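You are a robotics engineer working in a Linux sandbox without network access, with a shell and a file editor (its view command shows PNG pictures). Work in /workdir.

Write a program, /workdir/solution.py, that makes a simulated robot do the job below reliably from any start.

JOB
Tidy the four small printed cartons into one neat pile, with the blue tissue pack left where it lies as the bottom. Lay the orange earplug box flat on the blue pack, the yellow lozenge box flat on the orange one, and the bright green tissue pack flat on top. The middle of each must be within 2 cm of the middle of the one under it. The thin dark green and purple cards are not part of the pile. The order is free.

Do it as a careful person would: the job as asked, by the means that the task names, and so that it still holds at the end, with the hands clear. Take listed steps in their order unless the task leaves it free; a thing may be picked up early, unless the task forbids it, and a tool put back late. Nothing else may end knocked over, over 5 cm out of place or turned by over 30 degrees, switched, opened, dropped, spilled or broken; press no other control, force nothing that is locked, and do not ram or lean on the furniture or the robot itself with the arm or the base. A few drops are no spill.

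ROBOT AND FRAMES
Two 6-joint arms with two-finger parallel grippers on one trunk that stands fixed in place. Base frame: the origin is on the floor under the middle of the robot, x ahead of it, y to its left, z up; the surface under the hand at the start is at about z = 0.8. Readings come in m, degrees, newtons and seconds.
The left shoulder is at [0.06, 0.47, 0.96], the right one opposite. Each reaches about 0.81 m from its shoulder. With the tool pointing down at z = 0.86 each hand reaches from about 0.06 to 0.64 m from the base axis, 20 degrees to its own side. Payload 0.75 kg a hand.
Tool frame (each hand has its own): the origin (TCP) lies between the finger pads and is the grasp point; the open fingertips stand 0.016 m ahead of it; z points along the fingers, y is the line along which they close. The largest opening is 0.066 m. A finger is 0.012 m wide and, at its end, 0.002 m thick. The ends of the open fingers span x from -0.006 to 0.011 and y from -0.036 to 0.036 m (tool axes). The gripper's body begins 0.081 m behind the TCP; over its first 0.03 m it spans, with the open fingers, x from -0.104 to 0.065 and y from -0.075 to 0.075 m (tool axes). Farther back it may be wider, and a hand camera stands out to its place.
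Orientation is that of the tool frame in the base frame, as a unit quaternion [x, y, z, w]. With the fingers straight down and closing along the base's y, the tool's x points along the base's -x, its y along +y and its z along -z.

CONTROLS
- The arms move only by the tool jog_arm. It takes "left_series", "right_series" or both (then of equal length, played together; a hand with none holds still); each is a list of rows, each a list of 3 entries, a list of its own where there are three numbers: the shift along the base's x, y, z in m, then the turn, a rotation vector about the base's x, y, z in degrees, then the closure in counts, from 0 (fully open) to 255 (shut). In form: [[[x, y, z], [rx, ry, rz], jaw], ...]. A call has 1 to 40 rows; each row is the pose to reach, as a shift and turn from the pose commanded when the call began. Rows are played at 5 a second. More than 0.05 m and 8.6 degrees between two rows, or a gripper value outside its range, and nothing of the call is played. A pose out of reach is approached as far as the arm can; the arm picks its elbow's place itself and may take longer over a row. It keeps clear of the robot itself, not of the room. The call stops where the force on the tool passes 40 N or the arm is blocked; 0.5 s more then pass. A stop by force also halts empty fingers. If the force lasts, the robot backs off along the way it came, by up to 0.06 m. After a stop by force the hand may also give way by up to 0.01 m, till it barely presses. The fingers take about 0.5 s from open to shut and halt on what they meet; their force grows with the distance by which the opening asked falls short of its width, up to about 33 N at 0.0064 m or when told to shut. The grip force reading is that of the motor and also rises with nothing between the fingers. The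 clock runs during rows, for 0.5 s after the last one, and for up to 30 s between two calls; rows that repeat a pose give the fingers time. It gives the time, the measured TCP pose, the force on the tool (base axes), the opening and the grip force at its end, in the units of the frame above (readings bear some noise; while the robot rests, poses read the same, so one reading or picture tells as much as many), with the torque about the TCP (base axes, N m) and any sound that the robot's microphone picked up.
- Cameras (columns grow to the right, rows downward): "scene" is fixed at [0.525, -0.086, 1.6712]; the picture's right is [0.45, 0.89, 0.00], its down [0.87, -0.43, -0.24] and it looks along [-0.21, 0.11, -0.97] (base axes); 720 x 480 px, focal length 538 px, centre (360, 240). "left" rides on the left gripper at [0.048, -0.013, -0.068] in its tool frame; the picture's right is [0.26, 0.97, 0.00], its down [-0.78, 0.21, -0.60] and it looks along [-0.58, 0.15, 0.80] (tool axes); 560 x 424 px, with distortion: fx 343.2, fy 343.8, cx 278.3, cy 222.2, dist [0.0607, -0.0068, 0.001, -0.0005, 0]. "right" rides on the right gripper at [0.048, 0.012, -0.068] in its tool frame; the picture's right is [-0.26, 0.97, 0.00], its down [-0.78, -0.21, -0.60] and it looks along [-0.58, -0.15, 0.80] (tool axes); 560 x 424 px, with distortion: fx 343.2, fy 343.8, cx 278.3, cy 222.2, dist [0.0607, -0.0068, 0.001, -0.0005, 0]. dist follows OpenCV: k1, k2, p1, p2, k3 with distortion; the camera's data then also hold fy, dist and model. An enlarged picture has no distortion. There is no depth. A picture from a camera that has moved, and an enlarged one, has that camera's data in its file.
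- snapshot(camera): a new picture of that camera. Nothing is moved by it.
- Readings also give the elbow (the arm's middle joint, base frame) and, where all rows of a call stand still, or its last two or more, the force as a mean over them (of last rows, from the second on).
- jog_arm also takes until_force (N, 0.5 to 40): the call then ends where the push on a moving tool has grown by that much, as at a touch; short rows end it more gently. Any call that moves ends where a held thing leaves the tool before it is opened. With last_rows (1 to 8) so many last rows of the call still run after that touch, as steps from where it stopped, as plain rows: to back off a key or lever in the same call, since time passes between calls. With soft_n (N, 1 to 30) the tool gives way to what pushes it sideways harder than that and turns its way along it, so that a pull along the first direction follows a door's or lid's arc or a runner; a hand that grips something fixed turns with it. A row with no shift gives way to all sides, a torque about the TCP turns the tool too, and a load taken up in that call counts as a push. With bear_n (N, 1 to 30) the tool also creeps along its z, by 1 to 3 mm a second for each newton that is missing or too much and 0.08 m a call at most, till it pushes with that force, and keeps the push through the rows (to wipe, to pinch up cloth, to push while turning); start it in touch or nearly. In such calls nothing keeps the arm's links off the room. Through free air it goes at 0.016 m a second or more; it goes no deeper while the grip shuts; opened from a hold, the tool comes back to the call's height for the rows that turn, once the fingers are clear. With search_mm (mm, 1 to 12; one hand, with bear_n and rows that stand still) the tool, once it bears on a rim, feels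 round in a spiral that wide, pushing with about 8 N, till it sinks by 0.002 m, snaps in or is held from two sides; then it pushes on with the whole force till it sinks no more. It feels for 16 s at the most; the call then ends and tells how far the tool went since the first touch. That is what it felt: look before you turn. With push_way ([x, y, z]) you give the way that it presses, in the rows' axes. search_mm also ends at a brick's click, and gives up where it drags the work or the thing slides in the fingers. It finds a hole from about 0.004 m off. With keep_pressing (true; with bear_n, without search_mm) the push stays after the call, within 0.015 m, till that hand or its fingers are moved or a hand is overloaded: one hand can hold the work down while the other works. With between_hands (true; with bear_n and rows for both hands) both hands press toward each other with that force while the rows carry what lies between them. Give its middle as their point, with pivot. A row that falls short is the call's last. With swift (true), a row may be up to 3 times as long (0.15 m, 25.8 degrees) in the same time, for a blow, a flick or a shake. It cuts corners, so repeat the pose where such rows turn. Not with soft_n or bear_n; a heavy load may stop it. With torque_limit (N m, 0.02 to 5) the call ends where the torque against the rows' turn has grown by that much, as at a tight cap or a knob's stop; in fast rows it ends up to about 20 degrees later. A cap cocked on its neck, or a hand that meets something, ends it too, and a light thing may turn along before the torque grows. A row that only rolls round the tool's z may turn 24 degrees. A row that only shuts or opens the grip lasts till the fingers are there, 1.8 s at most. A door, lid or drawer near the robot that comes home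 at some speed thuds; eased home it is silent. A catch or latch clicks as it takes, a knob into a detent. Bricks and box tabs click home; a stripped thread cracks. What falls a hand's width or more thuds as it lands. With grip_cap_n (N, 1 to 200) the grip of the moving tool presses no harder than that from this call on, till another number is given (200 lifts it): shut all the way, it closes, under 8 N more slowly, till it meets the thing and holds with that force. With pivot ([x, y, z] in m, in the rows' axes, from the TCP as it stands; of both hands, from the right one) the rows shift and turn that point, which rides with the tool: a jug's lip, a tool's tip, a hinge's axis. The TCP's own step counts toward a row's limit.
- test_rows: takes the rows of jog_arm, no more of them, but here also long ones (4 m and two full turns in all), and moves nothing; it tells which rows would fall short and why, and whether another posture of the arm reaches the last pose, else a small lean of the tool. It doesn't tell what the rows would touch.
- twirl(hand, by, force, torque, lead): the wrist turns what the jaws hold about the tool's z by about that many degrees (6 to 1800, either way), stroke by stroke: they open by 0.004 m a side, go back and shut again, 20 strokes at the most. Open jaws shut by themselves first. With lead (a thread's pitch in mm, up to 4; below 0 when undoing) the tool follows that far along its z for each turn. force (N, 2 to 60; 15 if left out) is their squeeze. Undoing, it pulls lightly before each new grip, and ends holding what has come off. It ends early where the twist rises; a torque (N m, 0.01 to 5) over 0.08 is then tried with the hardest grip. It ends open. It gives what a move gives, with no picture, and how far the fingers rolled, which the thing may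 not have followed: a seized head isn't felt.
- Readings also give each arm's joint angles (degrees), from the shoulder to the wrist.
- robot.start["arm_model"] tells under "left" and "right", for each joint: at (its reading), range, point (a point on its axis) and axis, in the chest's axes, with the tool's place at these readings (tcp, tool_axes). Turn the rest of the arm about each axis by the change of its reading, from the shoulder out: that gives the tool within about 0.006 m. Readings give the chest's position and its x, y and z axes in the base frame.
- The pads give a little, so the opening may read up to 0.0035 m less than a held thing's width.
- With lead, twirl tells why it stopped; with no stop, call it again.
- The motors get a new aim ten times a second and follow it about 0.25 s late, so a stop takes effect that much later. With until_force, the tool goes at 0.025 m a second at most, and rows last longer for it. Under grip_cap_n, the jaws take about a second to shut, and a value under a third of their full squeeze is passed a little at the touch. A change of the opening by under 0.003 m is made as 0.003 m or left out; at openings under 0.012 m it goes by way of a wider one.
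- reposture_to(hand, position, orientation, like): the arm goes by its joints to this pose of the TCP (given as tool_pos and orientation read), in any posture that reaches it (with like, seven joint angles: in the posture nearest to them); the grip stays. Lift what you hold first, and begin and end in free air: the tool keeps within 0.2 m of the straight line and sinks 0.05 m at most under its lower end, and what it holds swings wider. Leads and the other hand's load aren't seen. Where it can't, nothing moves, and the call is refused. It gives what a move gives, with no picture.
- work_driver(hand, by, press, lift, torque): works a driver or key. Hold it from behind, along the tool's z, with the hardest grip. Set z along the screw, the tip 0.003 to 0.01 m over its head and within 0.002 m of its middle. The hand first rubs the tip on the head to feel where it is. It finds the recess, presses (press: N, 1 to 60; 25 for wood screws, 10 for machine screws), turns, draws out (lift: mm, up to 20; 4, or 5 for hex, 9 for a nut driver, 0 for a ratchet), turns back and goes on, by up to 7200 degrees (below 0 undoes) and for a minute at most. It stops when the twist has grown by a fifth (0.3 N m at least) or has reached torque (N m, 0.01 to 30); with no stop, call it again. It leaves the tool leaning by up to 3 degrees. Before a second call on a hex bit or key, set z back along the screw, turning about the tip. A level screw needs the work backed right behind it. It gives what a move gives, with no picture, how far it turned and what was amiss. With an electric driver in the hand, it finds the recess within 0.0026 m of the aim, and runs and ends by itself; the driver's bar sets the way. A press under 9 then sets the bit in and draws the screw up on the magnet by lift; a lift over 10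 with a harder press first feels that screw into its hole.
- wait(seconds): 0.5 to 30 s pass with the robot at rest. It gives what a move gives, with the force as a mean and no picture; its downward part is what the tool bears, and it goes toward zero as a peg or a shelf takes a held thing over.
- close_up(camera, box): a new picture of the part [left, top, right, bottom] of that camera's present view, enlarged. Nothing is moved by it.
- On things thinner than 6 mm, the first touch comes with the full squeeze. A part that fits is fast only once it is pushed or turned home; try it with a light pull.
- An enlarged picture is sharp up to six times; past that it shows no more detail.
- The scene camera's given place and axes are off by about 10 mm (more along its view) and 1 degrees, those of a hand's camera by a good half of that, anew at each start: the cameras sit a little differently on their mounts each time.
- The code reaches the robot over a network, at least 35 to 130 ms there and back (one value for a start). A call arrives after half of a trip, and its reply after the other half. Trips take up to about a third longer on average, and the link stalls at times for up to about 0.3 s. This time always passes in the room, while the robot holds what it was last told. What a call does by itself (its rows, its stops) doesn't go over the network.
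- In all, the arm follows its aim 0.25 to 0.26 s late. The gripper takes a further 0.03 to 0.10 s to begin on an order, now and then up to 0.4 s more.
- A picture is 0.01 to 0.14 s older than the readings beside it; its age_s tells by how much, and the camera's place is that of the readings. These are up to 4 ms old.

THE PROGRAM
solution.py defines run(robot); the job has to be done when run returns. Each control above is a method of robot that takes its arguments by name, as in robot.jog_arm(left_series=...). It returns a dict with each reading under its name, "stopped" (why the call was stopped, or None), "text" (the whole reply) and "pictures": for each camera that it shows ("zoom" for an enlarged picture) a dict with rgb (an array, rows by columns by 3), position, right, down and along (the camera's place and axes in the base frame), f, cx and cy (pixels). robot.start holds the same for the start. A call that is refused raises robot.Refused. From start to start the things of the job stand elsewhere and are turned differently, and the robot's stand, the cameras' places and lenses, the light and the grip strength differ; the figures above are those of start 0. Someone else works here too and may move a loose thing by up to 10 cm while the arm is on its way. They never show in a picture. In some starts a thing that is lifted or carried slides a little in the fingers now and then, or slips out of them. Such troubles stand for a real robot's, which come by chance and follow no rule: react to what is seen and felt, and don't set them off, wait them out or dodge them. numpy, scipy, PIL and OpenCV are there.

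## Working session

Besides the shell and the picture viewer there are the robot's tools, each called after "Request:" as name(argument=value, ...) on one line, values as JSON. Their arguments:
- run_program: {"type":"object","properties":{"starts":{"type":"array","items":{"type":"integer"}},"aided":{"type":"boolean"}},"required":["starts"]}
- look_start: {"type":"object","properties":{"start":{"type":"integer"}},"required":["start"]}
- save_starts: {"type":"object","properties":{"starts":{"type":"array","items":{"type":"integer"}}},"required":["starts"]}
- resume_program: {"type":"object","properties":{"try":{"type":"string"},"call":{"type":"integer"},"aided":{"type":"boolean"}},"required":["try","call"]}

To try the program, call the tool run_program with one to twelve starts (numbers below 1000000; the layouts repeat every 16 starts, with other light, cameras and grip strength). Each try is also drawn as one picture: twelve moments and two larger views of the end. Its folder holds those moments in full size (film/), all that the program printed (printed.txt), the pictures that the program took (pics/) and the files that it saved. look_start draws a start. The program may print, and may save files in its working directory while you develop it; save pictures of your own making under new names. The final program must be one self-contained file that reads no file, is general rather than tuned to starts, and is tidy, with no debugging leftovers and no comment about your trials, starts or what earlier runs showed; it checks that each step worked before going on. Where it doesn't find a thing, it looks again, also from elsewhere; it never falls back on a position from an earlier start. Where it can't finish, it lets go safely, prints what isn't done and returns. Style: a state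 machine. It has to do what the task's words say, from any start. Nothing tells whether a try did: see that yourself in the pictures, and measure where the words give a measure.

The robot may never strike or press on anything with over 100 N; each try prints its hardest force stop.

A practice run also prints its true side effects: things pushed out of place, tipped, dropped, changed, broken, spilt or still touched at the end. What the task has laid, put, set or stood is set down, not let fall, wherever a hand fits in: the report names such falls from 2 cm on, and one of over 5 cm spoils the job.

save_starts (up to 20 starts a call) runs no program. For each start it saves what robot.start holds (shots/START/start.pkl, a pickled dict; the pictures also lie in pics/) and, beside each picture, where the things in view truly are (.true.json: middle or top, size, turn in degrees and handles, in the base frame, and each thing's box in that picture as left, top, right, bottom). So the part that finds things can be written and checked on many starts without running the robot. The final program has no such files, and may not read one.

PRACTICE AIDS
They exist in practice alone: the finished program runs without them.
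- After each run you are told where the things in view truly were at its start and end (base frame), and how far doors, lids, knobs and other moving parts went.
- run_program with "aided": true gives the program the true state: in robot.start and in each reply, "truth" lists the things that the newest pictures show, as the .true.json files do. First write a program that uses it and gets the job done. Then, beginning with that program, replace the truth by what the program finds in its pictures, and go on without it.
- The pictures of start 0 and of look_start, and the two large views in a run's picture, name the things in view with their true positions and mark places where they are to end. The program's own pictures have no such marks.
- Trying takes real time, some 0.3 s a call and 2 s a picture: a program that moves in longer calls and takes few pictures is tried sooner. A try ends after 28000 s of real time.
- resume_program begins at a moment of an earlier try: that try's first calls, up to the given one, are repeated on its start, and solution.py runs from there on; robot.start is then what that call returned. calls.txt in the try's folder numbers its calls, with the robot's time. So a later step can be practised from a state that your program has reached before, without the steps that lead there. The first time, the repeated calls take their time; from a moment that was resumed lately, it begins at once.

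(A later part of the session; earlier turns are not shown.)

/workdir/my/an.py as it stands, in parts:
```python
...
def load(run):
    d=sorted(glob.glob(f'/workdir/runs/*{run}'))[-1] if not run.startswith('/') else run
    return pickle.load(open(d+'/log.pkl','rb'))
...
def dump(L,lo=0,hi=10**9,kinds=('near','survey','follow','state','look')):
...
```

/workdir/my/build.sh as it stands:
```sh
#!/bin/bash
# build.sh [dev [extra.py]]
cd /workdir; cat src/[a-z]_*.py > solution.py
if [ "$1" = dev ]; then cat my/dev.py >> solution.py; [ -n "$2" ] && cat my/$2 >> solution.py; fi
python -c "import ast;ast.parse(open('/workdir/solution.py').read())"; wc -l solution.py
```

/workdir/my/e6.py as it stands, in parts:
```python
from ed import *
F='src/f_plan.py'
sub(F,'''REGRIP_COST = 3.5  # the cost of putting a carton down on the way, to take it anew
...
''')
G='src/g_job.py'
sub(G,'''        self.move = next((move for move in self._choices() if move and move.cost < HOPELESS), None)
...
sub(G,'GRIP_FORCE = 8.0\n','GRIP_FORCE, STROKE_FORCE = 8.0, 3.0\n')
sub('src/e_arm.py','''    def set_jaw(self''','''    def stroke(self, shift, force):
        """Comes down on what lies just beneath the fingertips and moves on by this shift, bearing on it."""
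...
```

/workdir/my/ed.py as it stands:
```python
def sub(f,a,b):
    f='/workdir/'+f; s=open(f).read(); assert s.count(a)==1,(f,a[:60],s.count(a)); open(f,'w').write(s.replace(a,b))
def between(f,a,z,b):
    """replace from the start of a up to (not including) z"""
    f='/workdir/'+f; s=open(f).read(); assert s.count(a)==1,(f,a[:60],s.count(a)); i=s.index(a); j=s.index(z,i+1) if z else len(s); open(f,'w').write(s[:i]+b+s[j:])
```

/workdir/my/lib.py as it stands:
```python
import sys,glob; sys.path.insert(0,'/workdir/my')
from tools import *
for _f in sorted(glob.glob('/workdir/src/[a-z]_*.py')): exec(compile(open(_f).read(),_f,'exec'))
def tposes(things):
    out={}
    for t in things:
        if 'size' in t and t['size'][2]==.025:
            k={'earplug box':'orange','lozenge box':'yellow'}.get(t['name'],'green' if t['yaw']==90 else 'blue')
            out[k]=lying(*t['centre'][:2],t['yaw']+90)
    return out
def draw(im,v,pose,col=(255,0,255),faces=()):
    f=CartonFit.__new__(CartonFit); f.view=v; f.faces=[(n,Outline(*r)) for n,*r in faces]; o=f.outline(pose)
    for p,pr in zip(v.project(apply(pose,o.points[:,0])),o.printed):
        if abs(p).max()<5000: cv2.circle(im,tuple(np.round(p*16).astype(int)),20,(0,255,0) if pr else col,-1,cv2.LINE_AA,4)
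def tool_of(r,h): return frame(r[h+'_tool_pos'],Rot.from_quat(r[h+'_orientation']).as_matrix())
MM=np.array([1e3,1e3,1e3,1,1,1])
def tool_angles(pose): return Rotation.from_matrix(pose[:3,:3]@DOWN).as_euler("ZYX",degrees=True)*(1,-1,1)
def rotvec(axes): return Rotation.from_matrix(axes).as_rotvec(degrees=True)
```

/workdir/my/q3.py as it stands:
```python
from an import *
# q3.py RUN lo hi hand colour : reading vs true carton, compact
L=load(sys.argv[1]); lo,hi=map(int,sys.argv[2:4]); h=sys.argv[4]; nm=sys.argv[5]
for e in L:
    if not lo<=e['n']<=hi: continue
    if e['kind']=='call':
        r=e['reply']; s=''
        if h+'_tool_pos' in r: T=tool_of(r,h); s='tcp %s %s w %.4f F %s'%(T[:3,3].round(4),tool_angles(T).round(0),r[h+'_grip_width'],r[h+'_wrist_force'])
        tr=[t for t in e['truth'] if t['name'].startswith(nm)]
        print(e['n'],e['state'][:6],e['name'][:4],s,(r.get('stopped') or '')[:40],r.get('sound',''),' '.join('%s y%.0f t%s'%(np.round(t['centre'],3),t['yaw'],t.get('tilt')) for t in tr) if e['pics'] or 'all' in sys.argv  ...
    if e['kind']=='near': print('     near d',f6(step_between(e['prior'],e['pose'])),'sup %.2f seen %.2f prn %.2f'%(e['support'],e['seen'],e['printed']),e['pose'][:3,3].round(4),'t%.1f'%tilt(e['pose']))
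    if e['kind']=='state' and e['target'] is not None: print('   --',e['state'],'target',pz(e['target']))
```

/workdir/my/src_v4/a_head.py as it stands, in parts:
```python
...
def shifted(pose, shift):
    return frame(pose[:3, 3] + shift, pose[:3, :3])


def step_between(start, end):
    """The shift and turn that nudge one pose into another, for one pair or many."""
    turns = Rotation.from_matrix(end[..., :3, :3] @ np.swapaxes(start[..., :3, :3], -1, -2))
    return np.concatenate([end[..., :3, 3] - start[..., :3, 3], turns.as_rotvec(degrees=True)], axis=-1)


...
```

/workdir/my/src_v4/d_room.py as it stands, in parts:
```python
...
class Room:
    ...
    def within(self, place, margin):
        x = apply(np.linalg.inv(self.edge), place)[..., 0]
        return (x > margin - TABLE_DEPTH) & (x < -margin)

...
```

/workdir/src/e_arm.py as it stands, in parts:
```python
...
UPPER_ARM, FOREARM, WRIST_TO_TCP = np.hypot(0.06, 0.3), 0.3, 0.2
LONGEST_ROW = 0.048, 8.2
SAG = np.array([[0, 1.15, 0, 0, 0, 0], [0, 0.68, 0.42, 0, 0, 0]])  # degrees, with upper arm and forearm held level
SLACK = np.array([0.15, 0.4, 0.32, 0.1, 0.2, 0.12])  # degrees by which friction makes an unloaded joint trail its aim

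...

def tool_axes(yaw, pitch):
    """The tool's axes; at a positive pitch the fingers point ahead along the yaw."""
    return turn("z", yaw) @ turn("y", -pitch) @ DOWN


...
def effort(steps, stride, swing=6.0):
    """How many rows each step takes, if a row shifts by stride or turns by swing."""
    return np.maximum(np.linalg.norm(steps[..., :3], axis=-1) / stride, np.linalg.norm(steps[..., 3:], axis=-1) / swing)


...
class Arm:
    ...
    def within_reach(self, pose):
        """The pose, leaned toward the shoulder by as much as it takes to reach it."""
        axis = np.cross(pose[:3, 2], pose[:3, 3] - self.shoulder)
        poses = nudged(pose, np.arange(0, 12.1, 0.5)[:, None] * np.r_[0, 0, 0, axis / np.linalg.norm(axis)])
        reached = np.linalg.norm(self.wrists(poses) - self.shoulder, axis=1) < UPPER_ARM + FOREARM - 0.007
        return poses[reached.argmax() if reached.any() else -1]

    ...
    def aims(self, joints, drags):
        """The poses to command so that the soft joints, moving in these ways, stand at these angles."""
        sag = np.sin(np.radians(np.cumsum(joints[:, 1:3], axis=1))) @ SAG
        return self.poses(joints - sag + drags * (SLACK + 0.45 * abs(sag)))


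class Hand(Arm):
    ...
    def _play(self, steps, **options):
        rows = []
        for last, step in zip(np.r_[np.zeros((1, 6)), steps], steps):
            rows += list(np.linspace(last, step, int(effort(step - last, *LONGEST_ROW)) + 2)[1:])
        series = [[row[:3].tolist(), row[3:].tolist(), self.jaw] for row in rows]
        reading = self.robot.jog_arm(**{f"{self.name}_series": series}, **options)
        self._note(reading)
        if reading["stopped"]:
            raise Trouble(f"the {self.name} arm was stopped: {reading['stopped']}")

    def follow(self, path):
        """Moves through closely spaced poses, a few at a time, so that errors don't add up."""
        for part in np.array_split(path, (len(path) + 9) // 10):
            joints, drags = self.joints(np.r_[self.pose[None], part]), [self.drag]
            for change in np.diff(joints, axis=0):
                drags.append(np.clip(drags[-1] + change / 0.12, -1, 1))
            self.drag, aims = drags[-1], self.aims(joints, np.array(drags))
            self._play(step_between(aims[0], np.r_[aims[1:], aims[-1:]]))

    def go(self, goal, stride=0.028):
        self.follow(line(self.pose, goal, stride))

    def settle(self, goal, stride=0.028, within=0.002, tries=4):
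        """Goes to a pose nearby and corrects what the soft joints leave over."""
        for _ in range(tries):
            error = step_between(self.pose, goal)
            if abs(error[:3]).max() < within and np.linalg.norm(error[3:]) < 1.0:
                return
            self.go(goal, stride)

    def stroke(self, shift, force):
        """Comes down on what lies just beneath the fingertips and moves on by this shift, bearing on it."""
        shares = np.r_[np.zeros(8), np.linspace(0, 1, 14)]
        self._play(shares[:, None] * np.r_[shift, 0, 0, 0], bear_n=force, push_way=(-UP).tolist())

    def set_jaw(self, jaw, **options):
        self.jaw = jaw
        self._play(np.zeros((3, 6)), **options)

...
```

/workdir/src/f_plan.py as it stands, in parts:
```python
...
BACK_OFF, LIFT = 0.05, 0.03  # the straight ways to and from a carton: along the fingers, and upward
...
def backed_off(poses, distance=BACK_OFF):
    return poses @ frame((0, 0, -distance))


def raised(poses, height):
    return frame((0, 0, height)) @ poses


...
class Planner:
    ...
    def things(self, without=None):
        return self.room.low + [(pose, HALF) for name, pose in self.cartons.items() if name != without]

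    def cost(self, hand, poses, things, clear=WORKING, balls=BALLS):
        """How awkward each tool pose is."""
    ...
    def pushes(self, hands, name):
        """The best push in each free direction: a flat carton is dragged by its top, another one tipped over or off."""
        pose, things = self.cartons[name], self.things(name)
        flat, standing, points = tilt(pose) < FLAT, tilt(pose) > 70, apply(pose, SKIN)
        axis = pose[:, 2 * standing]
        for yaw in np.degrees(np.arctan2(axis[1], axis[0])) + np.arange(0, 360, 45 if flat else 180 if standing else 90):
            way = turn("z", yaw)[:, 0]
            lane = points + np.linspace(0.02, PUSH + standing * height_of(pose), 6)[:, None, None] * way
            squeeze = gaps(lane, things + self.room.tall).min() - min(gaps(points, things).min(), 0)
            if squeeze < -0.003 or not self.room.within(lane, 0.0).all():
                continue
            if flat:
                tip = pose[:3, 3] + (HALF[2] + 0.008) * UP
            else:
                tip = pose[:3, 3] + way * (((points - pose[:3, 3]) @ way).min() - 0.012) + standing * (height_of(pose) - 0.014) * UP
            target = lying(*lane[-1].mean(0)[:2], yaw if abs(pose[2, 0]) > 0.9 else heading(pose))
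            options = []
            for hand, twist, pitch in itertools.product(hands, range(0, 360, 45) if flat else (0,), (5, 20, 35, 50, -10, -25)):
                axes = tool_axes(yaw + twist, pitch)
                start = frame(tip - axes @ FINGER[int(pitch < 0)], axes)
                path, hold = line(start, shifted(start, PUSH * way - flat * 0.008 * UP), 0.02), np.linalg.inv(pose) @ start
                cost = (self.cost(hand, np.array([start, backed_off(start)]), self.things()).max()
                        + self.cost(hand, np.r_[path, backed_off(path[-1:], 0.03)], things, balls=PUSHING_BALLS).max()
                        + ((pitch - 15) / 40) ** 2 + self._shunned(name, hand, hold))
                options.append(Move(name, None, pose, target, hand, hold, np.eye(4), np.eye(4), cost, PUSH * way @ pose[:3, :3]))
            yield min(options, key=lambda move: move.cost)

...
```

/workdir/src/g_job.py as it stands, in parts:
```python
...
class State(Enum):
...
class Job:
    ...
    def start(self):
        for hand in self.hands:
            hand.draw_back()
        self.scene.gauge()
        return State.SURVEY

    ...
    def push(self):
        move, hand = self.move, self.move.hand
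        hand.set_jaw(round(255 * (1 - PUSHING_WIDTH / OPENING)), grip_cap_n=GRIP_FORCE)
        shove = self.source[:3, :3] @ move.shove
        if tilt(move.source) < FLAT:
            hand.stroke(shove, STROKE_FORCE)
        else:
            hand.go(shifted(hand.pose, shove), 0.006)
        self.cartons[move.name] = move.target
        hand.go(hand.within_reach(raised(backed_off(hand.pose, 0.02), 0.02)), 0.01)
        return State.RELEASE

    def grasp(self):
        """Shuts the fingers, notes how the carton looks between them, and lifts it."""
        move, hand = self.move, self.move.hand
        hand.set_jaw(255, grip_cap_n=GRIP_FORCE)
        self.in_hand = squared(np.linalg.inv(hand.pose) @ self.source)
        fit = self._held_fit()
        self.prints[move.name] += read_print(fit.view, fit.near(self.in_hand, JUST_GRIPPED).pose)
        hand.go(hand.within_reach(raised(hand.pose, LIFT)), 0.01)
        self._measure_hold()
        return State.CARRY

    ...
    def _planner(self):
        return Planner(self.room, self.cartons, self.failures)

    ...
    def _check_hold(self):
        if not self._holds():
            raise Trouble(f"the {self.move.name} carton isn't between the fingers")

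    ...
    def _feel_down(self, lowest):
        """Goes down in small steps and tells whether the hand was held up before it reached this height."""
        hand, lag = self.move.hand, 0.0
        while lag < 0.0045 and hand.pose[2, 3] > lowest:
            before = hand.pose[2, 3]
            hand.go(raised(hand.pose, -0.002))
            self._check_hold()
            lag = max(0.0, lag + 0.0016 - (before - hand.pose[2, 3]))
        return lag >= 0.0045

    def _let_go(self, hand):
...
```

```bash
cd /workdir/my && python an.py 021_start104 0 45 follow,state,survey,near | cut -c1-220;  python q3.py 021_start104 18 30 right ear all | cut -c1-220
```

```text
 10 survey  b(0.453 -0.081 0.813 h65 t0.0) o(0.594 -0.246 0.813 h5 t0.0) y(0.495 0.094 0.813 h180 t0.0) g(0.326 -0.097 0.813 h-0 t0.0)
 10 plan    corr [0.008 0.008 0.004 0.025] ('orange', None, 'right', 'p35', 'c0.6')
 13 approa  move r 25 err [-4.1 -0.0 2.3 0.1 -0.1 -0.2] z 0.9019 F [-15.   -9.3   1.3]
 14 approa  near d [-11.2 1.4 -11.4 1.6 3.5 -2.7] sup 0.76 seen 0.52 prn 0.48 fill 0.98 cov 0.92
 15 approa  move r 3 err [0.6 -2.4 -1.1 -0.2 -0.1 0.1] z 0.8730 F [-14.8  -9.3   2.2]
 16 approa  move r 1 err [1.9 0.8 0.5 0.3 -0.0 -0.2] z 0.8746 F [-15.4 -11.7  -0.2]
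 17 approa  near d [1.2 0.2 0.7 -0.4 0.1 -0.0] sup 0.77 seen 0.75 prn 0.46 fill 0.96 cov 0.97
 18 approa  move r 2 err [0.9 2.1 1.3 0.3 -0.4 0.3] z 0.8589 F [-5.5 -3.8  2.3]
 19 approa  move r 1 err [-0.5 -1.4 -1.7 -0.5 0.6 -0.2] z 0.8559 F [-17.1 -10.2   1. ]
 20 approa  near d [1.2 -0.5 0.8 -0.1 -0.1 -0.3] sup 0.81 seen 0.75 prn 0.43 fill 0.97 cov 1.00
 21 approa  move r 3 err [1.9 0.5 2.4 0.4 -0.5 0.1] z 0.8394 F [-4.7 -1.6  4. ]
 24 push    move r 4 err [-8.4 6.4 -9.9 0.0 1.7 0.3] z 0.8638 F [-1.1 -1.2 -7.9]
 26 releas  move r 5 err [-1.5 -1.5 -5.2 -0.4 0.1 -0.3] z 0.9056 F [-1.  -2.5 -8. ]
 27 releas  move r 1 err [-0.1 -0.4 -1.8 -0.2 0.2 0.1] z 0.9238 F [-0.9 -1.7 -7.9]
 30 park    move r 26 err [-1.4 -2.9 0.4 0.0 0.3 -0.1] z 0.9504 F [-2.6 11.1  3.5]
 35 survey  o(0.587 -0.177 0.813 h5 t0.0) b(0.453 -0.081 0.813 h65 t0.0) y(0.495 0.094 0.813 h180 t0.0) g(0.326 -0.097 0.813 h-0 t0.0)
 35 plan    corr [0.008 0.008 0.004 0.025] ('orange', 'blue', 'right', 'p30', 'c0.2')
 37 sight_  move r 17 err [-3.1 -0.1 2.0 -0.3 0.0 0.1] z 0.8820 F [-11.5  -7.7   1. ]
 38 sight_  near d [-0.9 9.0 -1.5 1.8 2.9 -2.0] sup 0.97 seen 0.68 prn 0.65 fill 0.69 cov 1.00
 39 sight_  move r 1 err [2.8 1.7 -1.0 0.2 -0.0 0.2] z 0.8686 F [-12.5  -7.5   1.1]
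 40 sight_  near d [0.6 0.5 0.4 0.2 -0.0 0.0] sup 0.97 seen 0.64 prn 0.61 fill 0.60 cov 1.00
 41 approa  move r 10 err [-0.9 -1.1 -0.9 0.1 -0.0 -0.2] z 0.8791 F [-14.1  -8.8   1.2]
 42 approa  near d [-4.1 0.3 -8.6 1.4 3.0 -2.9] sup 0.72 seen 0.61 prn 0.58 fill 0.37 cov 1.00
 43 approa  move r 2 err [-0.1 1.9 -0.9 -0.1 -0.2 0.0] z 0.8551 F [-14.4  -9.8   0.5]
 44 approa  near d [0.9 0.4 0.3 0.2 -0.3 0.1] sup 0.76 seen 0.73 prn 0.46 fill 0.61 cov 1.00
 45 approa  move r 2 err [0.4 -0.6 1.9 0.2 0.2 -0.1] z 0.8404 F [-12.2  -7.5   3.1]
18 approa jog_ tcp [ 0.5675 -0.253   0.8589] [-41.  32.  -1.] w 0.0659 F [-5.5, -3.8, 2.3]   [ 0.586 -0.259  0.812] y96 t0
19 approa jog_ tcp [ 0.5661 -0.2565  0.8559] [-41.  31.  -3.] w 0.0659 F [-17.1, -10.2, 1.0]   [ 0.586 -0.259  0.812] y96 t0
20 approa snap    [ 0.586 -0.259  0.812] y96 t0
     near d [1.2 -0.5 0.8 -0.1 -0.1 -0.3] sup 0.81 seen 0.75 prn 0.43 [ 0.5848 -0.2453  0.8025] t3.6
21 approa jog_ tcp [ 0.579  -0.2642  0.8394] [-42.  32.  -1.] w 0.0659 F [-4.7, -1.6, 4.0]   [ 0.586 -0.259  0.812] y96 t0
   -- approach target (0.587 -0.177 0.812 h5 t0.0)
22 push jog_ tcp [ 0.5791 -0.265   0.8376] [-42.  32.  -1.] w 0.0211 F [-3.4, -2.1, 2.7]   [ 0.586 -0.259  0.812] y96 t0
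23 push jog_ tcp [ 0.5824 -0.2021  0.8369] [-43.  33.  -0.] w 0.0215 F [-16.9, -16.9, 6.6]   [ 0.588 -0.197  0.812] y95 t0
24 push jog_ tcp [ 0.5661 -0.1882  0.8638] [-42.  32.  -2.] w 0.0211 F [-1.1, -1.2, -7.9]   [ 0.58  -0.19   0.812] y95 t0
   -- push target (0.587 -0.177 0.812 h5 t0.0)
25 releas jog_ tcp [ 0.5669 -0.187   0.8683] [-42.  32.  -1.] w 0.0659 F [18.1, 14.5, -3.5]   [ 0.58  -0.19   0.812] y95 t0
26 releas jog_ tcp [ 0.5464 -0.1704  0.9056] [-42.  32.  -1.] w 0.0659 F [-1.0, -2.5, -8.0]   [ 0.58  -0.19   0.812] y95 t0
27 releas jog_ tcp [ 0.5463 -0.1708  0.9238] [-42.  32.  -2.] w 0.0659 F [-0.9, -1.7, -7.9]   [ 0.58  -0.19   0.812] y95 t0
   -- release target (0.587 -0.177 0.812 h5 t0.0)
28 park jog_ tcp [ 0.3146 -0.1386  0.9692] [ 11.  14. -15.] w 0.0659 F [8.4, 14.6, -0.3]   [ 0.58  -0.19   0.812] y95 t0
29 park jog_ tcp [ 0.1259 -0.1706  0.9687] [60.  2. -9.] w 0.0659 F [3.4, 13.7, 1.2]   [ 0.58  -0.19   0.812] y95 t0
30 park jog_ tcp [-0.0014 -0.2629  0.9504] [105.   0.   0.] w 0.0659 F [-2.6, 11.1, 3.5]   [ 0.58  -0.19   0.812] y95 t0
   -- park target (0.587 -0.177 0.812 h5 t0.0)
```

View /workdir/runs/021_start104/film.png

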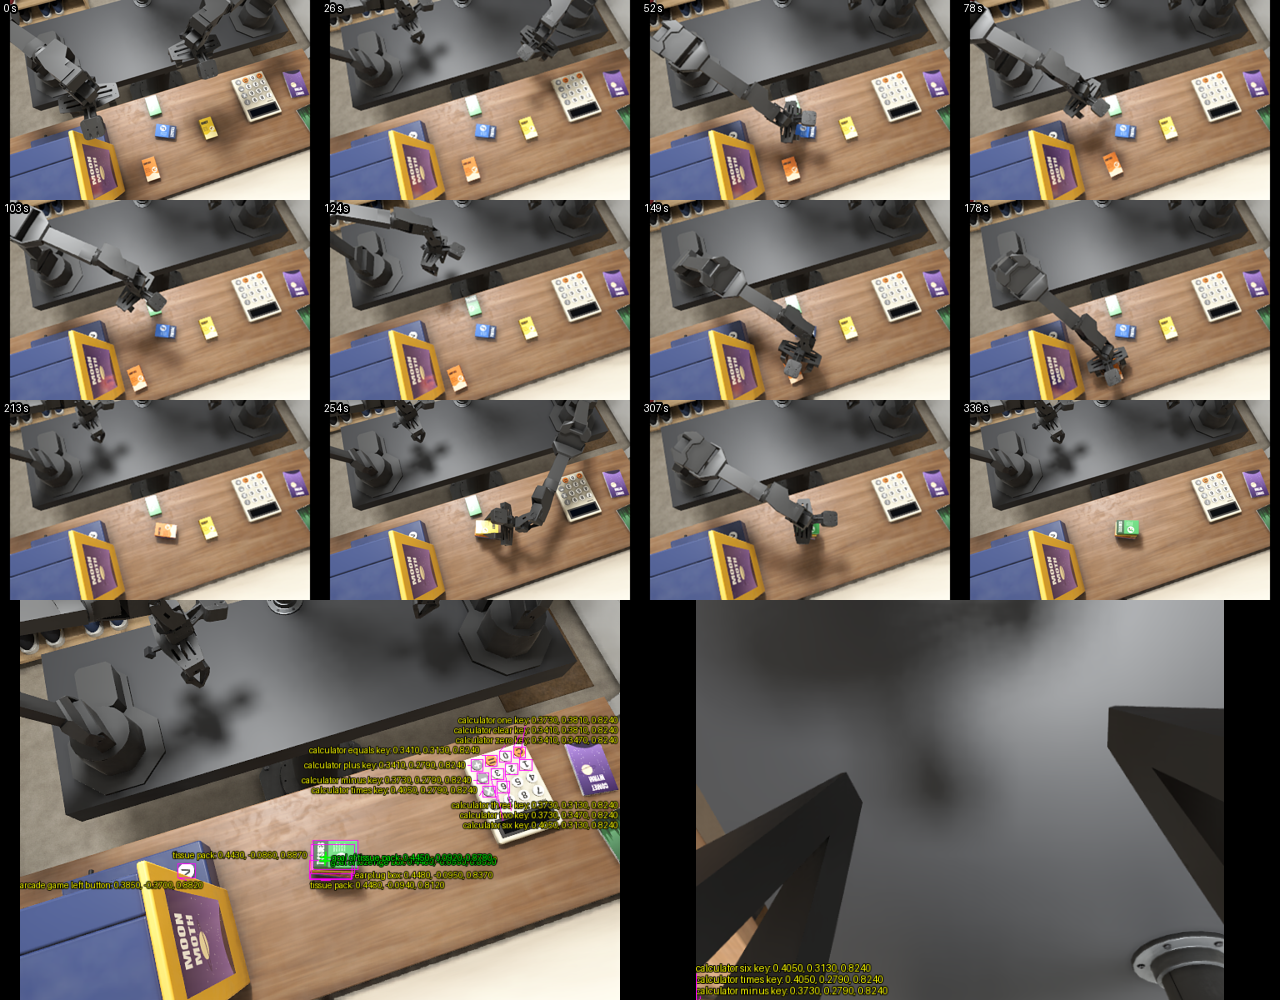

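```bash
cd /workdir/my && cat > e7.py <<'EOF'
from ed import *
sub('src/g_job.py','hand.go(hand.within_reach(raised(backed_off(hand.pose, 0.02), 0.02)), 0.01)\n        return State.RELEASE','hand.go(hand.within_reach(raised(hand.pose, LIFT)), 0.01)\n        return State.RELEASE')
sub('src/f_plan.py','np.r_[path, backed_off(path[-1:], 0.03)]','np.r_[path, raised(path[-1:], LIFT)]')
EOF
python e7.py; python an.py 021_start104 120 170 state,survey | cut -c1-200; python q3.py 021_start104 128 166 right tis all | sed 's/\[ 0.448 -0.094  0.812\] y-25 tNone//' | cut -c1-200
```

```text
121 survey  y(0.450 -0.081 0.863 h71 t0.0) o(0.453 -0.081 0.838 h65 t0.0) b(0.453 -0.081 0.813 h65 t0.0) g(0.326 -0.097 0.813 h-0 t0.0)
121 plan    corr [0.008 0.008 0.004 0.025] ('green', 'yellow', 'right', 'p10', 'c0.0')
169 survey  g(0.450 -0.074 0.888 h71 t0.0) y(0.450 -0.081 0.863 h71 t0.0) o(0.453 -0.081 0.838 h65 t0.0) b(0.453 -0.081 0.813 h65 t0.0)
169 plan    corr [0.008 0.008 0.004 0.025] None
128 approa jog_ tcp [ 0.3163 -0.1214  0.8842] [-0. 10. -0.] w 0.0659 F [7.1, 8.5, -5.0]   [ 0.448 -0.094  0.812] y-25 t0 [ 0.324 -0.111  0.812] y90 t0
129 approa snap    [ 0.448 -0.094  0.812] y-25 t0 [ 0.324 -0.111  0.812] y90 t0
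     near d [-6.2 3.2 -4.3 -0.2 -3.4 -1.8] sup 0.88 seen 0.57 prn 0.43 [ 0.3196 -0.0941  0.8082] t3.4
130 approa jog_ tcp [ 0.31   -0.1189  0.8648] [-2. 13. -0.] w 0.0659 F [2.3, 1.5, 5.9]   [ 0.448 -0.094  0.812] y-25 t0 [ 0.324 -0.111  0.812] y90 t0
131 approa jog_ tcp [ 0.3082 -0.1191  0.8615] [-2. 14. -0.] w 0.0659 F [1.9, 2.7, 5.9]   [ 0.448 -0.094  0.812] y-25 t0 [ 0.324 -0.111  0.812] y90 t0
132 approa snap    [ 0.448 -0.094  0.812] y-25 t0 [ 0.324 -0.111  0.812] y90 t0
     near d [2.0 -2.2 -0.8 0.5 2.4 -0.7] sup 0.79 seen 0.66 prn 0.38 [ 0.3216 -0.0963  0.8074] t1.0
133 approa jog_ tcp [ 0.3162 -0.1201  0.8452] [-3. 12.  0.] w 0.0659 F [-6.5, -8.1, 2.9]   [ 0.448 -0.094  0.812] y-25 t0 [ 0.324 -0.111  0.812] y90 t0
134 approa jog_ tcp [ 0.316  -0.1202  0.8425] [-3. 11.  0.] w 0.0659 F [-1.4, 0.0, 4.8]   [ 0.448 -0.094  0.812] y-25 t0 [ 0.324 -0.111  0.812] y90 t0
135 approa snap    [ 0.448 -0.094  0.812] y-25 t0 [ 0.324 -0.111  0.812] y90 t0
     near d [1.0 1.0 1.4 0.3 0.8 0.0] sup 0.68 seen 0.68 prn 0.37 [ 0.3225 -0.0953  0.8088] t0.6
136 approa jog_ tcp [ 0.3207 -0.1202  0.8186] [-3. 10.  0.] w 0.0659 F [-5.9, -6.4, 3.9]   [ 0.448 -0.094  0.812] y-25 t0 [ 0.324 -0.111  0.812] y90 t0
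   -- approach target (0.445 -0.073 0.887 h70 t4.2)
137 grasp jog_ tcp [ 0.3215 -0.1203  0.818 ] [-3. 10.  0.] w 0.0511 F [-3.9, -6.6, 4.1]   [ 0.448 -0.094  0.812] y-25 t0 [ 0.325 -0.112  0.813] y90 t0
138 grasp snap    [ 0.448 -0.094  0.812] y-25 t0 [ 0.325 -0.112  0.813] y90 t0
     near d [-2.0 0.3 0.1 -0.2 0.2 0.1] sup 0.43 seen 0.59 prn 0.33 [0.0025 0.0003 0.0087] t9.9
139 grasp jog_ tcp [ 0.3207 -0.1222  0.8466] [-3. 10.  0.] w 0.0511 F [0.3, -0.8, -8.9]   [ 0.448 -0.094  0.812] y-25 t0 [ 0.324 -0.114  0.841] y90 t0
140 grasp snap    [ 0.448 -0.094  0.812] y-25 t0 [ 0.324 -0.114  0.841] y90 t0
     near d [-2.0 0.3 0.0 -0.0 0.3 0.2] sup 0.48 seen 0.59 prn 0.44 [0.0025 0.0003 0.0086] t10.0
     near d [-2.0 0.3 0.0 -0.1 0.3 0.2] sup 0.49 seen 0.59 prn 0.44 [0.0025 0.0003 0.0086] t10.1
     near d [-4.0 0.3 -11.8 -0.1 0.3 0.2] sup 0.49 seen 0.59 prn 0.44 [0.0025 0.0003 0.0087] t10.1
     near d [-9.5 0.6 -19.6 0.1 -3.7 1.7] sup 0.46 seen 0.61 prn 0.13 [-0.001   0.0004  0.0127] t6.1
   -- grasp target (0.445 -0.073 0.887 h70 t4.2)
141 carry jog_ tcp [ 0.3907 -0.0203  0.9036] [31. 14.  4.] w 0.0511 F [-11.7, -15.7, -2.4]   [ 0.448 -0.094  0.812] y-25 t0 [ 0.393 -0.009  0.894] y123 t1
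142 carry jog_ tcp [ 0.4426 -0.0949  0.9263] [70. 10.  4.] w 0.0511 F [-0.5, 0.2, -8.3]   [ 0.448 -0.094  0.812] y-25 t0 [ 0.444 -0.087  0.909] y161 t11
143 carry snap    [ 0.448 -0.094  0.812] y-25 t0 [ 0.444 -0.087  0.909] y161 t11
     near d [-0.1 0.1 3.6 -0.4 -0.1 0.2] sup 0.13 seen 0.59 prn 0.10 [0.0024 0.0003 0.0122] t9.9
     near d [2.0 -0.1 8.2 -0.2 7.6 -0.0] sup 0.57 seen 0.57 prn 0.42 [0.0045 0.0001 0.0168] t17.7
     near d [-0.2 0.6 -3.6 -0.1 7.6 -0.0] sup 0.57 seen 0.57 prn 0.42 [0.0045 0.0001 0.0168] t17.6
     near d [-2.4 1.4 -15.3 -0.1 7.6 0.0] sup 0.57 seen 0.57 prn 0.42 [0.0044 0.0001 0.0169] t17.6
144 carry snap    [ 0.444 -0.087  0.91 ] y161 t11
   -- carry target (0.445 -0.073 0.887 h70 t4.2)
145 set_do jog_ tcp [ 0.4414 -0.1009  0.913 ] [69. 18.  4.] w 0.0511 F [16.5, 14.1, -1.2]   [ 0.442 -0.091  0.896] y161 t4
146 set_do jog_ tcp [ 0.4425 -0.0992  0.916 ] [69. 18.  4.] w 0.0511 F [1.6, -0.1, -8.1]   [ 0.443 -0.089  0.899] y161 t3
147 set_do snap    [ 0.443 -0.089  0.899] y161 t3
     near d [-0.0 0.0 0.1 -0.0 0.0 -0.0] sup 0.59 seen 0.57 prn 0.44 [0.0045 0.0001 0.0169] t17.7
     near d [-0.0 0.0 0.1 -0.0 0.0 -0.0] sup 0.59 seen 0.57 prn 0.44 [0.0045 0.0001 0.0169] t17.7
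     near d [-3.8 0.8 -11.3 -0.0 0.0 -0.0] sup 0.59 seen 0.57 prn 0.44 [0.0044 0.0001 0.0169] t17.7
     near d [-10.2 1.2 -19.1 0.2 -2.1 0.4] sup 0.61 seen 0.61 prn 0.26 [ 0.0017 -0.0004  0.0204] t15.6
148 set_do jog_ tcp [ 0.4421 -0.0984  0.9146] [69. 18.  4.] w 0.0511 F [10.1, 8.2, 2.2]   [ 0.442 -0.089  0.897] y161 t3
149 set_do jog_ tcp [ 0.4412 -0.0986  0.9118] [69. 18.  4.] w 0.0511 F [0.1, 1.2, 4.9]   [ 0.441 -0.089  0.895] y161 t3
150 set_do jog_ tcp [ 0.4412 -0.0988  0.911 ] [69. 18.  4.] w 0.0511 F [2.8, 1.8, 6.0]   [ 0.441 -0.089  0.894] y161 t3
151 set_do jog_ tcp [ 0.4413 -0.0984  0.9087] [69. 18.  4.] w 0.0511 F [1.1, 1.1, 4.7]   [ 0.442 -0.089  0.892] y161 t3
152 set_do jog_ tcp [ 0.4413 -0.0983  0.9072] [69. 18.  4.] w 0.0511 F [0.1, 1.1, 4.0]   [ 0.442 -0.089  0.89 ] y161 t3
153 set_do jog_ tcp [ 0.4422 -0.0976  0.9061] [69. 18.  4.] w 0.0511 F [3.0, 1.3, 6.5]   [ 0.442 -0.088  0.889] y161 t3
154 set_do jog_ tcp [ 0.4417 -0.098   0.9038] [69. 18.  4.] w 0.0511 F [2.0, 1.4, 5.4]   [ 0.442 -0.088  0.887] y161 t0
155 set_do jog_ tcp [ 0.4416 -0.0979  0.9033] [69. 18.  4.] w 0.0511 F [4.7, 3.0, 7.3]   [ 0.442 -0.088  0.887] y161 t0
156 set_do jog_ tcp [ 0.4421 -0.0973  0.9033] [69. 18.  4.] w 0.0511 F [1.6, 1.0, 8.7]   [ 0.442 -0.088  0.887] y161 t0
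157 set_do jog_ tcp [ 0.4423 -0.097   0.9025] [69. 19.  4.] w 0.0511 F [4.8, 3.0, 10.6]   [ 0.442 -0.087  0.886] y161 t0
158 set_do jog_ tcp [ 0.4429 -0.0964  0.9017] [68. 19.  4.] w 0.0511 F [4.2, 2.8, 11.4]   [ 0.443 -0.087  0.886] y161 t0
159 set_do jog_ tcp [ 0.443  -0.0966  0.9014] [69. 19.  4.] w 0.0511 F [5.0, 3.0, 12.7]   [ 0.443 -0.086  0.886] y161 t0
   -- set_down target (0.445 -0.073 0.887 h70 t4.2)
160 releas jog_ tcp [ 0.4415 -0.0975  0.8944] [69. 18.  4.] w 0.0659 F [1.4, 1.0, 4.2]   [ 0.443 -0.086  0.887] y161 t0
161 releas jog_ tcp [ 0.4403 -0.1142  0.9409] [69. 18.  4.] w 0.0659 F [-0.7, 0.4, -9.0]   [ 0.443 -0.086  0.887] y161 t0
162 releas jog_ tcp [ 0.4423 -0.1153  0.9603] [69. 18.  4.] w 0.0659 F [3.4, 2.6, -6.5]   [ 0.443 -0.086  0.887] y161 t0
   -- release target (0.445 -0.073 0.887 h70 t4.2)
163 park jog_ tcp [ 0.2089 -0.2009  0.9504] [72.  2.  6.] w 0.0659 F [7.6, 10.5, -1.0]   [ 0.443 -0.086  0.887] y161 t0
164 park jog_ tcp [-0.0011 -0.2601  0.9497] [105.   0.   0.] w 0.0659 F [2.7, -4.3, -5.2]   [ 0.443 -0.086  0.887] y161 t0
   -- park target (0.445 -0.073 0.887 h70 t4.2)
165 survey snap    [ 0.448 -0.094  0.812] y-25 t0 [ 0.443 -0.086  0.887] y161 t0
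166 survey clos    [ 0.448 -0.094  0.812] y-25 t0 [ 0.443 -0.086  0.887] y161 t0
```

```bash
cd /workdir/my && cat ../runs/020_start191/printed.txt; python - <<'EOF'
from an import *
L=load('020_start191')
for e in L:
    if e['kind']=='call' and e['reply'].get('stopped'): print(e['n'],e['state'],e['reply']['stopped'])
dump(L,kinds=('state','survey'))
EOF
```

```text
RELEASE: the right arm was stopped: stopped in row 3 (right hand): the force on the tool passed its limit at 40 N (the readings are from after the stop); the commanded pose is now the measured one
APPROACH: the yellow carton is seen 55 mm from where it lay
The pile is complete; its cartons lie 3, 3, 3 mm off each other's middles.
76 release stopped in row 3 (right hand): the force on the tool passed its limit at 40 N (the readings are from after the stop); the commanded pose is now the measured one
 16 survey  b(0.599 -0.054 0.813 h148 t0.0) o(0.547 -0.221 0.813 h-180 t0.0) y(0.380 0.162 0.813 h0 t0.0) g(0.376 -0.145 0.813 h-180 t0.0)
 19 align   corr [0. 0. 0. 0.] None
 26 survey  b(0.599 -0.054 0.813 h148 t0.0) o(0.547 -0.221 0.813 h-180 t0.0) y(0.380 0.162 0.813 h0 t0.0) g(0.376 -0.145 0.813 h-180 t0.0)
 30 align   corr [0.    0.014 0.    0.   ] None
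 38 survey  b(0.599 -0.054 0.813 h148 t0.0) o(0.547 -0.221 0.813 h-180 t0.0) y(0.380 0.162 0.813 h0 t0.0) g(0.376 -0.145 0.813 h-180 t0.0)
 38 plan    corr [ 0.     0.014 -0.002  0.007] ('orange', 'blue', 'right', 'p45', 'c6.1')
 87 survey  o(0.596 -0.056 0.838 h175 t0.0) b(0.599 -0.054 0.813 h148 t0.0) y(0.380 0.162 0.813 h0 t0.0) g(0.376 -0.145 0.813 h-180 t0.0)
 87 plan    corr [ 0.     0.014 -0.002  0.007] ('yellow', None, 'left', 'p10', 'c4.7')
100 survey  y(0.301 0.198 0.813 h2 t0.0) o(0.596 -0.056 0.838 h-5 t0.0) b(0.599 -0.054 0.813 h148 t0.0) g(0.376 -0.145 0.813 h-180 t0.0)
100 plan    corr [ 0.     0.014 -0.002  0.007] ('yellow', None, 'left', 'p30', 'c4.9')
144 survey  y(0.338 0.067 0.813 h1 t0.0) o(0.596 -0.056 0.838 h-5 t0.0) b(0.599 -0.054 0.813 h148 t0.0) g(0.376 -0.145 0.813 h-180 t0.0)
144 plan    corr [ 0.     0.014 -0.002  0.007] ('yellow', 'orange', 'right', 'p50', 'c1.0')
189 survey  y(0.599 -0.056 0.863 h174 t0.0) o(0.596 -0.056 0.838 h-5 t0.0) b(0.599 -0.054 0.813 h148 t0.0) g(0.376 -0.145 0.813 h-180 t0.0)
189 plan    corr [ 0.     0.014 -0.002  0.007] ('green', 'yellow', 'right', 'p55', 'c1.2')
234 survey  g(0.602 -0.055 0.888 h-5 t0.0) y(0.599 -0.056 0.863 h174 t0.0) o(0.596 -0.056 0.838 h-5 t0.0) b(0.599 -0.054 0.813 h148 t0.0)
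234 plan    corr [ 0.     0.014 -0.002  0.007] None
```

```bash
cd /workdir/my && python q3.py 020_start191 58 80 right ear all | cut -c1-200 | grep -v near; python - <<'EOF'
from an import *
L=load('020_start191')
for e in L:
    if e['kind']=='call' and e['name']=='jog_arm' and 72<=e['n']<=78:
        r=e['reply']; print(e['n'],r['right_joint angles'],[ (np.round(t['centre'],3).tolist(),t['yaw']) for t in e['truth'] if t['name'].startswith('tis') and t['centre'][0]>.5]); 
        if e['n']==76: print(np.round([x[0]+x[1] for x in e['args']['right_series']],3))
EOF
```

```text
58 carry jog_ tcp [ 0.5997 -0.0561  0.8908] [-10.  49.  -1.] w 0.0519 F [-24.2, -27.2, 0.2]   [ 0.599 -0.064  0.871] y79 t5
59 carry snap    [ 0.599 -0.064  0.871] y79 t5
60 carry snap    [ 0.599 -0.064  0.871] y79 t5
   -- carry target (0.597 -0.050 0.842 h149 t4.4)
61 set_do jog_ tcp [ 0.6002 -0.0571  0.8721] [-9. 49. -2.] w 0.0519 F [-23.2, -28.9, 2.1]   [ 0.599 -0.065  0.852] y78 t4
62 set_do snap    [ 0.599 -0.065  0.852] y78 t4
63 set_do jog_ tcp [ 0.5997 -0.0569  0.868 ] [-9. 49. -2.] w 0.0519 F [-7.6, -9.6, 2.4]   [ 0.599 -0.065  0.848] y79 t4
64 set_do jog_ tcp [ 0.5992 -0.0567  0.8675] [-9. 49. -2.] w 0.0519 F [5.3, 5.0, 4.3]   [ 0.598 -0.065  0.848] y79 t4
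65 set_do jog_ tcp [ 0.5985 -0.0573  0.8646] [-9. 49. -3.] w 0.0519 F [5.1, 5.7, 6.2]   [ 0.598 -0.065  0.845] y78 t4
66 set_do jog_ tcp [ 0.5988 -0.0573  0.8628] [-9. 49. -3.] w 0.0519 F [5.9, 6.1, 4.9]   [ 0.598 -0.065  0.843] y78 t4
67 set_do jog_ tcp [ 0.5988 -0.0574  0.8608] [-9. 49. -3.] w 0.0519 F [5.1, 6.3, 4.6]   [ 0.598 -0.065  0.841] y78 t4
68 set_do jog_ tcp [ 0.5987 -0.0572  0.8591] [-9. 49. -3.] w 0.0519 F [5.0, 6.4, 5.1]   [ 0.598 -0.065  0.839] y78 t4
69 set_do jog_ tcp [ 0.5989 -0.0571  0.8586] [-9. 49. -3.] w 0.0517 F [1.0, -0.4, 5.6]   [ 0.598 -0.065  0.839] y78 t4
70 set_do jog_ tcp [ 0.599  -0.0566  0.8568] [-9. 49. -3.] w 0.0513 F [-2.9, -3.2, 6.2]   [ 0.598 -0.065  0.838] y78 t2
71 set_do jog_ tcp [ 0.599  -0.0562  0.8559] [-9. 50. -3.] w 0.0513 F [8.1, 9.4, 6.0]   [ 0.598 -0.065  0.838] y78 t1
72 set_do jog_ tcp [ 0.5991 -0.0561  0.8556] [-9. 50. -3.] w 0.0513 F [0.8, 1.7, 7.0]   [ 0.598 -0.065  0.838] y78 t0
73 set_do jog_ tcp [ 0.5993 -0.0559  0.8552] [-9. 50. -3.] w 0.0513 F [-1.6, -1.1, 7.5]   [ 0.598 -0.065  0.837] y78 t0
74 set_do jog_ tcp [ 0.5994 -0.0558  0.8551] [-9. 50. -3.] w 0.0513 F [-6.6, -4.9, 8.6]   [ 0.598 -0.065  0.837] y78 t0
   -- set_down target (0.597 -0.050 0.842 h149 t4.4)
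75 releas jog_ tcp [ 0.5978 -0.0573  0.8431] [-8. 49. -3.] w 0.0660 F [7.9, 9.2, 2.7]   [ 0.598 -0.065  0.837] y78 t0
76 releas jog_ tcp [ 0.5902 -0.0555  0.8519] [-8. 49. -4.] w 0.0660 F [-23.2, -26.3, 2.0] stopped in row 3 (right hand): the force  [ 0.598 -0.065  0.837] y78 t0
   -- release target (0.597 -0.050 0.842 h149 t4.4)
77 recove jog_ tcp [ 0.5907 -0.0554  0.8519] [-8. 49. -4.] w 0.0660 F [-21.4, -25.1, 3.1]   [ 0.598 -0.065  0.837] y78 t0
78 recove jog_ tcp [ 0.5535 -0.0511  0.859 ] [-6. 48. -6.] w 0.0660 F [21.6, 25.8, -6.3]   [ 0.594 -0.068  0.837] y84 t0
79 recove jog_ tcp [ 0.554  -0.0505  0.8799] [-7. 48. -6.] w 0.0660 F [-2.9, -5.4, -9.1]   [ 0.594 -0.068  0.837] y84 t0
   -- recover target (0.597 -0.050 0.842 h149 t4.4)
80 park jog_ tcp [ 0.3487 -0.1321  0.893 ] [ 27.  20. -26.] w 0.0660 F [8.3, 16.9, -3.4]   [ 0.594 -0.068  0.837] y84 t0
72 [48.8, 64.9, 0.0, 34.4, -49.0, 62.1, 75.5] [([0.597, -0.067, 0.812], -122.0)]
73 [48.8, 64.9, 0.0, 34.5, -49.2, 62.1, 75.7] [([0.597, -0.067, 0.812], -122.0)]
74 [48.8, 65.0, 0.0, 34.5, -49.3, 62.0, 75.9] [([0.597, -0.067, 0.812], -122.0)]
75 [48.9, 65.9, 0.0, 34.6, -49.2, 61.9, 76.2] [([0.597, -0.067, 0.812], -122.0)]
76 [49.5, 63.5, 0.0, 37.6, -49.3, 61.9, 76.8] [([0.597, -0.067, 0.812], -122.0)]
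[[-0.004  0.005  0.033  1.825 -1.549  0.102]
 [-0.011  0.006  0.038  1.785 -1.491  0.042]
 [-0.018  0.007  0.043  1.663 -1.394 -0.124]
 [-0.024  0.007  0.048  1.613 -1.337 -0.197]
 [-0.03   0.009  0.053  1.619 -1.309 -0.196]
 [-0.037  0.01   0.058  1.625 -1.281 -0.196]
 [-0.037  0.01   0.058  1.625 -1.281 -0.196]]
77 [49.5, 63.6, 0.0, 37.4, -49.3, 62.0, 76.7] [([0.597, -0.067, 0.812], -122.0)]
78 [52.5, 57.5, 0.0, 47.7, -50.4, 62.9, 81.0] [([0.593, -0.071, 0.812], -116.0)]
```

```bash
cd /workdir/my && python - <<'EOF'
from an import *
rows=[];drops=[];tot=0
for d in sorted(glob.glob('/workdir/runs/01[1-4]*')+glob.glob('/workdir/runs/02*')):
    try: L=load(d)
    except Exception as x: continue
    tot+=1; prev=None
    for e in L:
        if e['kind']=='call' and e['name']=='jog_arm':
            r=e['reply']; h='left' if 'left_series' in e['args'] else 'right'
            j=r[h+'_joint angles']; F=np.linalg.norm(r[h+'_wrist_force']); rows.append((j[3],F))
            if r['stopped'] and 'force' in r['stopped']: print(d[-12:],e['n'],e['state'],j[1],j[3],r['stopped'][:60])
            if e['state']=='release' and prev and prev['state']=='set_down': drops.append((j[3],1000*(prev['reply'][h+'_tool_pos'][2]-r[h+'_tool_pos'][2])))
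            prev=e
rows=np.array(rows); drops=np.array(drops); print(tot,'runs')
for lo,hi in ((0,25),(25,30),(30,35),(35,40),(40,50),(50,70),(70,100),(100,180)):
    m=(rows[:,0]>=lo)&(rows[:,0]<hi); k=(drops[:,0]>=lo)&(drops[:,0]<hi)
    if m.any(): print(lo,hi,m.sum(),np.percentile(rows[m,1],[50,90,100]).round(0),'drop',k.sum(),np.percentile(drops[k,1],[0,50,100]).round(0) if k.any() else '')
EOF
```

```text
/012_start15 131 set_down 62.6 31.7 stopped in row 2 (right hand): the force on the tool passed 
020_start191 76 release 63.5 37.6 stopped in row 3 (right hand): the force on the tool passed 
44 runs
25 30 26 [14. 34. 38.] drop 1 [-0. -0. -0.]
30 35 126 [15. 33. 38.] drop 10 [-1.  6. 12.]
35 40 147 [13. 34. 37.] drop 9 [ 0.  2. 10.]
40 50 636 [11. 30. 39.] drop 33 [-1.  3.  8.]
50 70 1456 [11. 26. 33.] drop 42 [-1.  0.  8.]
70 100 1710 [14. 20. 27.] drop 34 [-1.  1.  8.]
100 180 1928 [13. 15. 24.] drop 3 [-0.  6.  7.]
```

```bash
cd /workdir/my && cat > e8.py <<'EOF'
from ed import *
E='src/e_arm.py'
sub(E,'''def tool_axes(yaw''','''class Overload(Trouble):
    """An arm was stopped by the force on its tool."""


def tool_axes(yaw''')
sub(E,'''LONGEST_ROW = 0.048, 8.2
''','''LONGEST_ROW = 0.048, 8.2
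STRETCHED = 55  # the elbow's bend below which the joints' friction alone can read as an overload
''')
between(E,'''        if reading["stopped"]:''','''    def go(self''','''        if reading["stopped"]:
            self.drag = np.sign(SAG.sum(0))  # the aim is now the measured pose, and the arm hangs in its friction
            kind = Overload if "force" in reading["stopped"] else Trouble
            raise kind(f"the {self.name} arm was stopped: {reading['stopped']}")

    def _steer(self, poses):
        joints, drags = self.joints(np.r_[self.pose[None], poses]), [self.drag]
        for change in np.diff(joints, axis=0):
            drags.append(np.clip(drags[-1] + change / 0.12, -1, 1))
        self.drag, aims = drags[-1], self.aims(joints, np.array(drags))
        self._play(step_between(aims[0], np.r_[aims[1:], aims[-1:]]))

    def follow(self, path):
        """Moves through closely spaced poses, a few at a time, so that errors don't add up."""
        for part in np.array_split(path, (len(path) + 9) // 10):
            try:
                self._steer(part)
            except Overload:
                if self.joints(self.pose[None])[0, 2] > STRETCHED:
                    raise
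                self._steer(part[effort(step_between(self.pose, part), 0.028).argmin():])

''')
sub(E,'''    def stroke(self''','''    def ease(self, rise):
        """Takes back this much of a downward push, so that the hand stays where it is when it lets go."""
        self._play(np.array([[0, 0, rise, 0, 0, 0]]))

    def stroke(self''')
sub('src/g_job.py','''        while lag < 0.0045 and hand.pose[2, 3] > lowest:
            before = hand.pose[2, 3]
            hand.go(raised(hand.pose, -0.002))
            self._check_hold()
            lag = max(0.0, lag + 0.0016 - (before - hand.pose[2, 3]))
        return lag >= 0.0045
''','''        while hand.pose[2, 3] > lowest:
            before = hand.pose[2, 3]
            hand.go(raised(hand.pose, -0.002))
            self._check_hold()
            lag = max(0.0, lag + 0.0016 - (before - hand.pose[2, 3]))
            if lag > 0.0045:
                hand.ease(lag)
                return True
        return False
''')
EOF
python e8.py; python - <<'EOF'
from an import *
for d in sorted(glob.glob('/workdir/runs/01[1-4]*')+glob.glob('/workdir/runs/02*')):
    try: L=load(d)
    except Exception as x: continue
    for i,e in enumerate(L):
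        if e['kind']=='call' and e['name']=='jog_arm' and e['reply']['stopped'] and 'left the tool' in e['reply']['stopped']:
            m=[x for x in L[:i] if x['kind']=='state' and x['move']][-1]['move']
            nxt=[x for x in L[i:] if x['kind']=='call' and x['state']=='survey' and x['name']=='snapshot']
            h='left' if 'left_series' in e['args'] else 'right'
            print(d[-12:],e['n'],e['state'],m['name'],m['onto'],'z %.3f'%e['reply'][h+'_tool_pos'][2],[(t['name'][:3],round(t['centre'][2],3),t.get('tilt')) for t in nxt[0]['truth']] if nxt else '')
EOF
```

```text
s/011_start1 96 grasp yellow orange z 0.845 [('ear', 0.837, 0), ('tis', 0.812, 0), ('loz', 0.812, 0), ('tis', 0.812, 0)]
s/012_start1 216 carry green yellow z 0.911 [('ear', 0.837, 0), ('tis', 0.812, 0), ('loz', 0.862, 0), ('tis', 0.812, 0)]
/014_start12 53 carry orange blue z 0.969 [('ear', 0.827, 21), ('tis', 0.812, 0), ('loz', 0.812, 0), ('tis', 0.812, 0)]
/014_start12 166 carry yellow None z 0.912 [('ear', 0.837, 0), ('tis', 0.812, 0), ('loz', 0.812, 0), ('tis', 0.812, 0)]
/014_start12 240 grasp yellow orange z 0.850 [('ear', 0.837, 0), ('tis', 0.812, 0), ('loz', 0.812, 0), ('tis', 0.812, 0)]
/014_start12 316 carry green yellow z 0.907 [('ear', 0.837, 0), ('tis', 0.812, 0), ('loz', 0.862, 0), ('tis', 0.812, 0)]
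s/014_start8 141 grasp green yellow z 0.857 [('ear', 0.837, 0), ('loz', 0.862, 0), ('tis', 0.812, 0)]
020_start104 56 carry orange blue z 0.863 [('ear', 0.812, 0), ('tis', 0.812, 0), ('loz', 0.812, 0), ('tis', 0.812, 0)]
020_start104 593 grasp yellow None z 0.847 [('ear', 0.812, 0), ('tis', 0.812, 0), ('loz', 0.812, 0), ('tis', 0.812, 0)]
020_start104 752 carry yellow None z 0.850 [('ear', 0.812, 0), ('tis', 0.812, 0), ('loz', 0.812, 0), ('tis', 0.812, 0)]
020_start104 818 carry yellow None z 0.847 [('ear', 0.812, 0), ('tis', 0.812, 0), ('loz', 0.812, 0), ('tis', 0.812, 0)]
020_start136 100 carry yellow orange z 0.906 [('ear', 0.837, 0), ('tis', 0.812, 0), ('loz', 0.812, 0), ('tis', 0.812, 0)]
020_start197 58 grasp orange blue z 0.856 [('ear', 0.812, 0), ('tis', 0.812, 0), ('loz', 0.812, 0), ('tis', 0.812, 0)]
/020_start28 188 carry green yellow z 0.905 [('ear', 0.837, 0), ('tis', 0.812, 0), ('loz', 0.862, 0), ('tis', 0.812, 0)]
```

```bash
cd /workdir/my && cat > sab.py <<'EOF'

_set_down=Job.set_down; _done=set()
def _sab(self):
    m=self.move
    if not m.onto or m.name in _done: return _set_down(self)
    _done.add(m.name); hand=m.hand
    rng=np.random.default_rng(int(abs(self.robot.start['left_tool_pos'][0])*1e4)+len(_done))
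    c=hand.pose@self.in_hand; P=self._planner(); opts=[]
    for k in range(40):
        d=[(0,rng.uniform(.028,.046)),(0,rng.uniform(.028,.046)),(rng.uniform(.045,.06),0),(rng.uniform(.03,.045),rng.uniform(.02,.035))][rng.integers(4)]*rng.choice((-1,1),2)
        sh=c[:3,:2]@d*(1,1,0); g=shifted(hand.pose,sh)
        if self.room.within(c[:3,3]+2.5*sh,0.03) and P.cost(hand,g[None],P.things(m.name))[0]<8: opts.append((d,g))
    if not opts: return _set_down(self)
    d,g=opts[0]; print('sabotage',m.name,d.round(3))
    hand.settle(g); hand.set_jaw(0); hand.set_jaw(0)
    self.troubles=self.troubles[:-1]
    self._check_hold()
Job.set_down=_sab
EOF
./build.sh dev sab.py
```

```text
1603 solution.py
```

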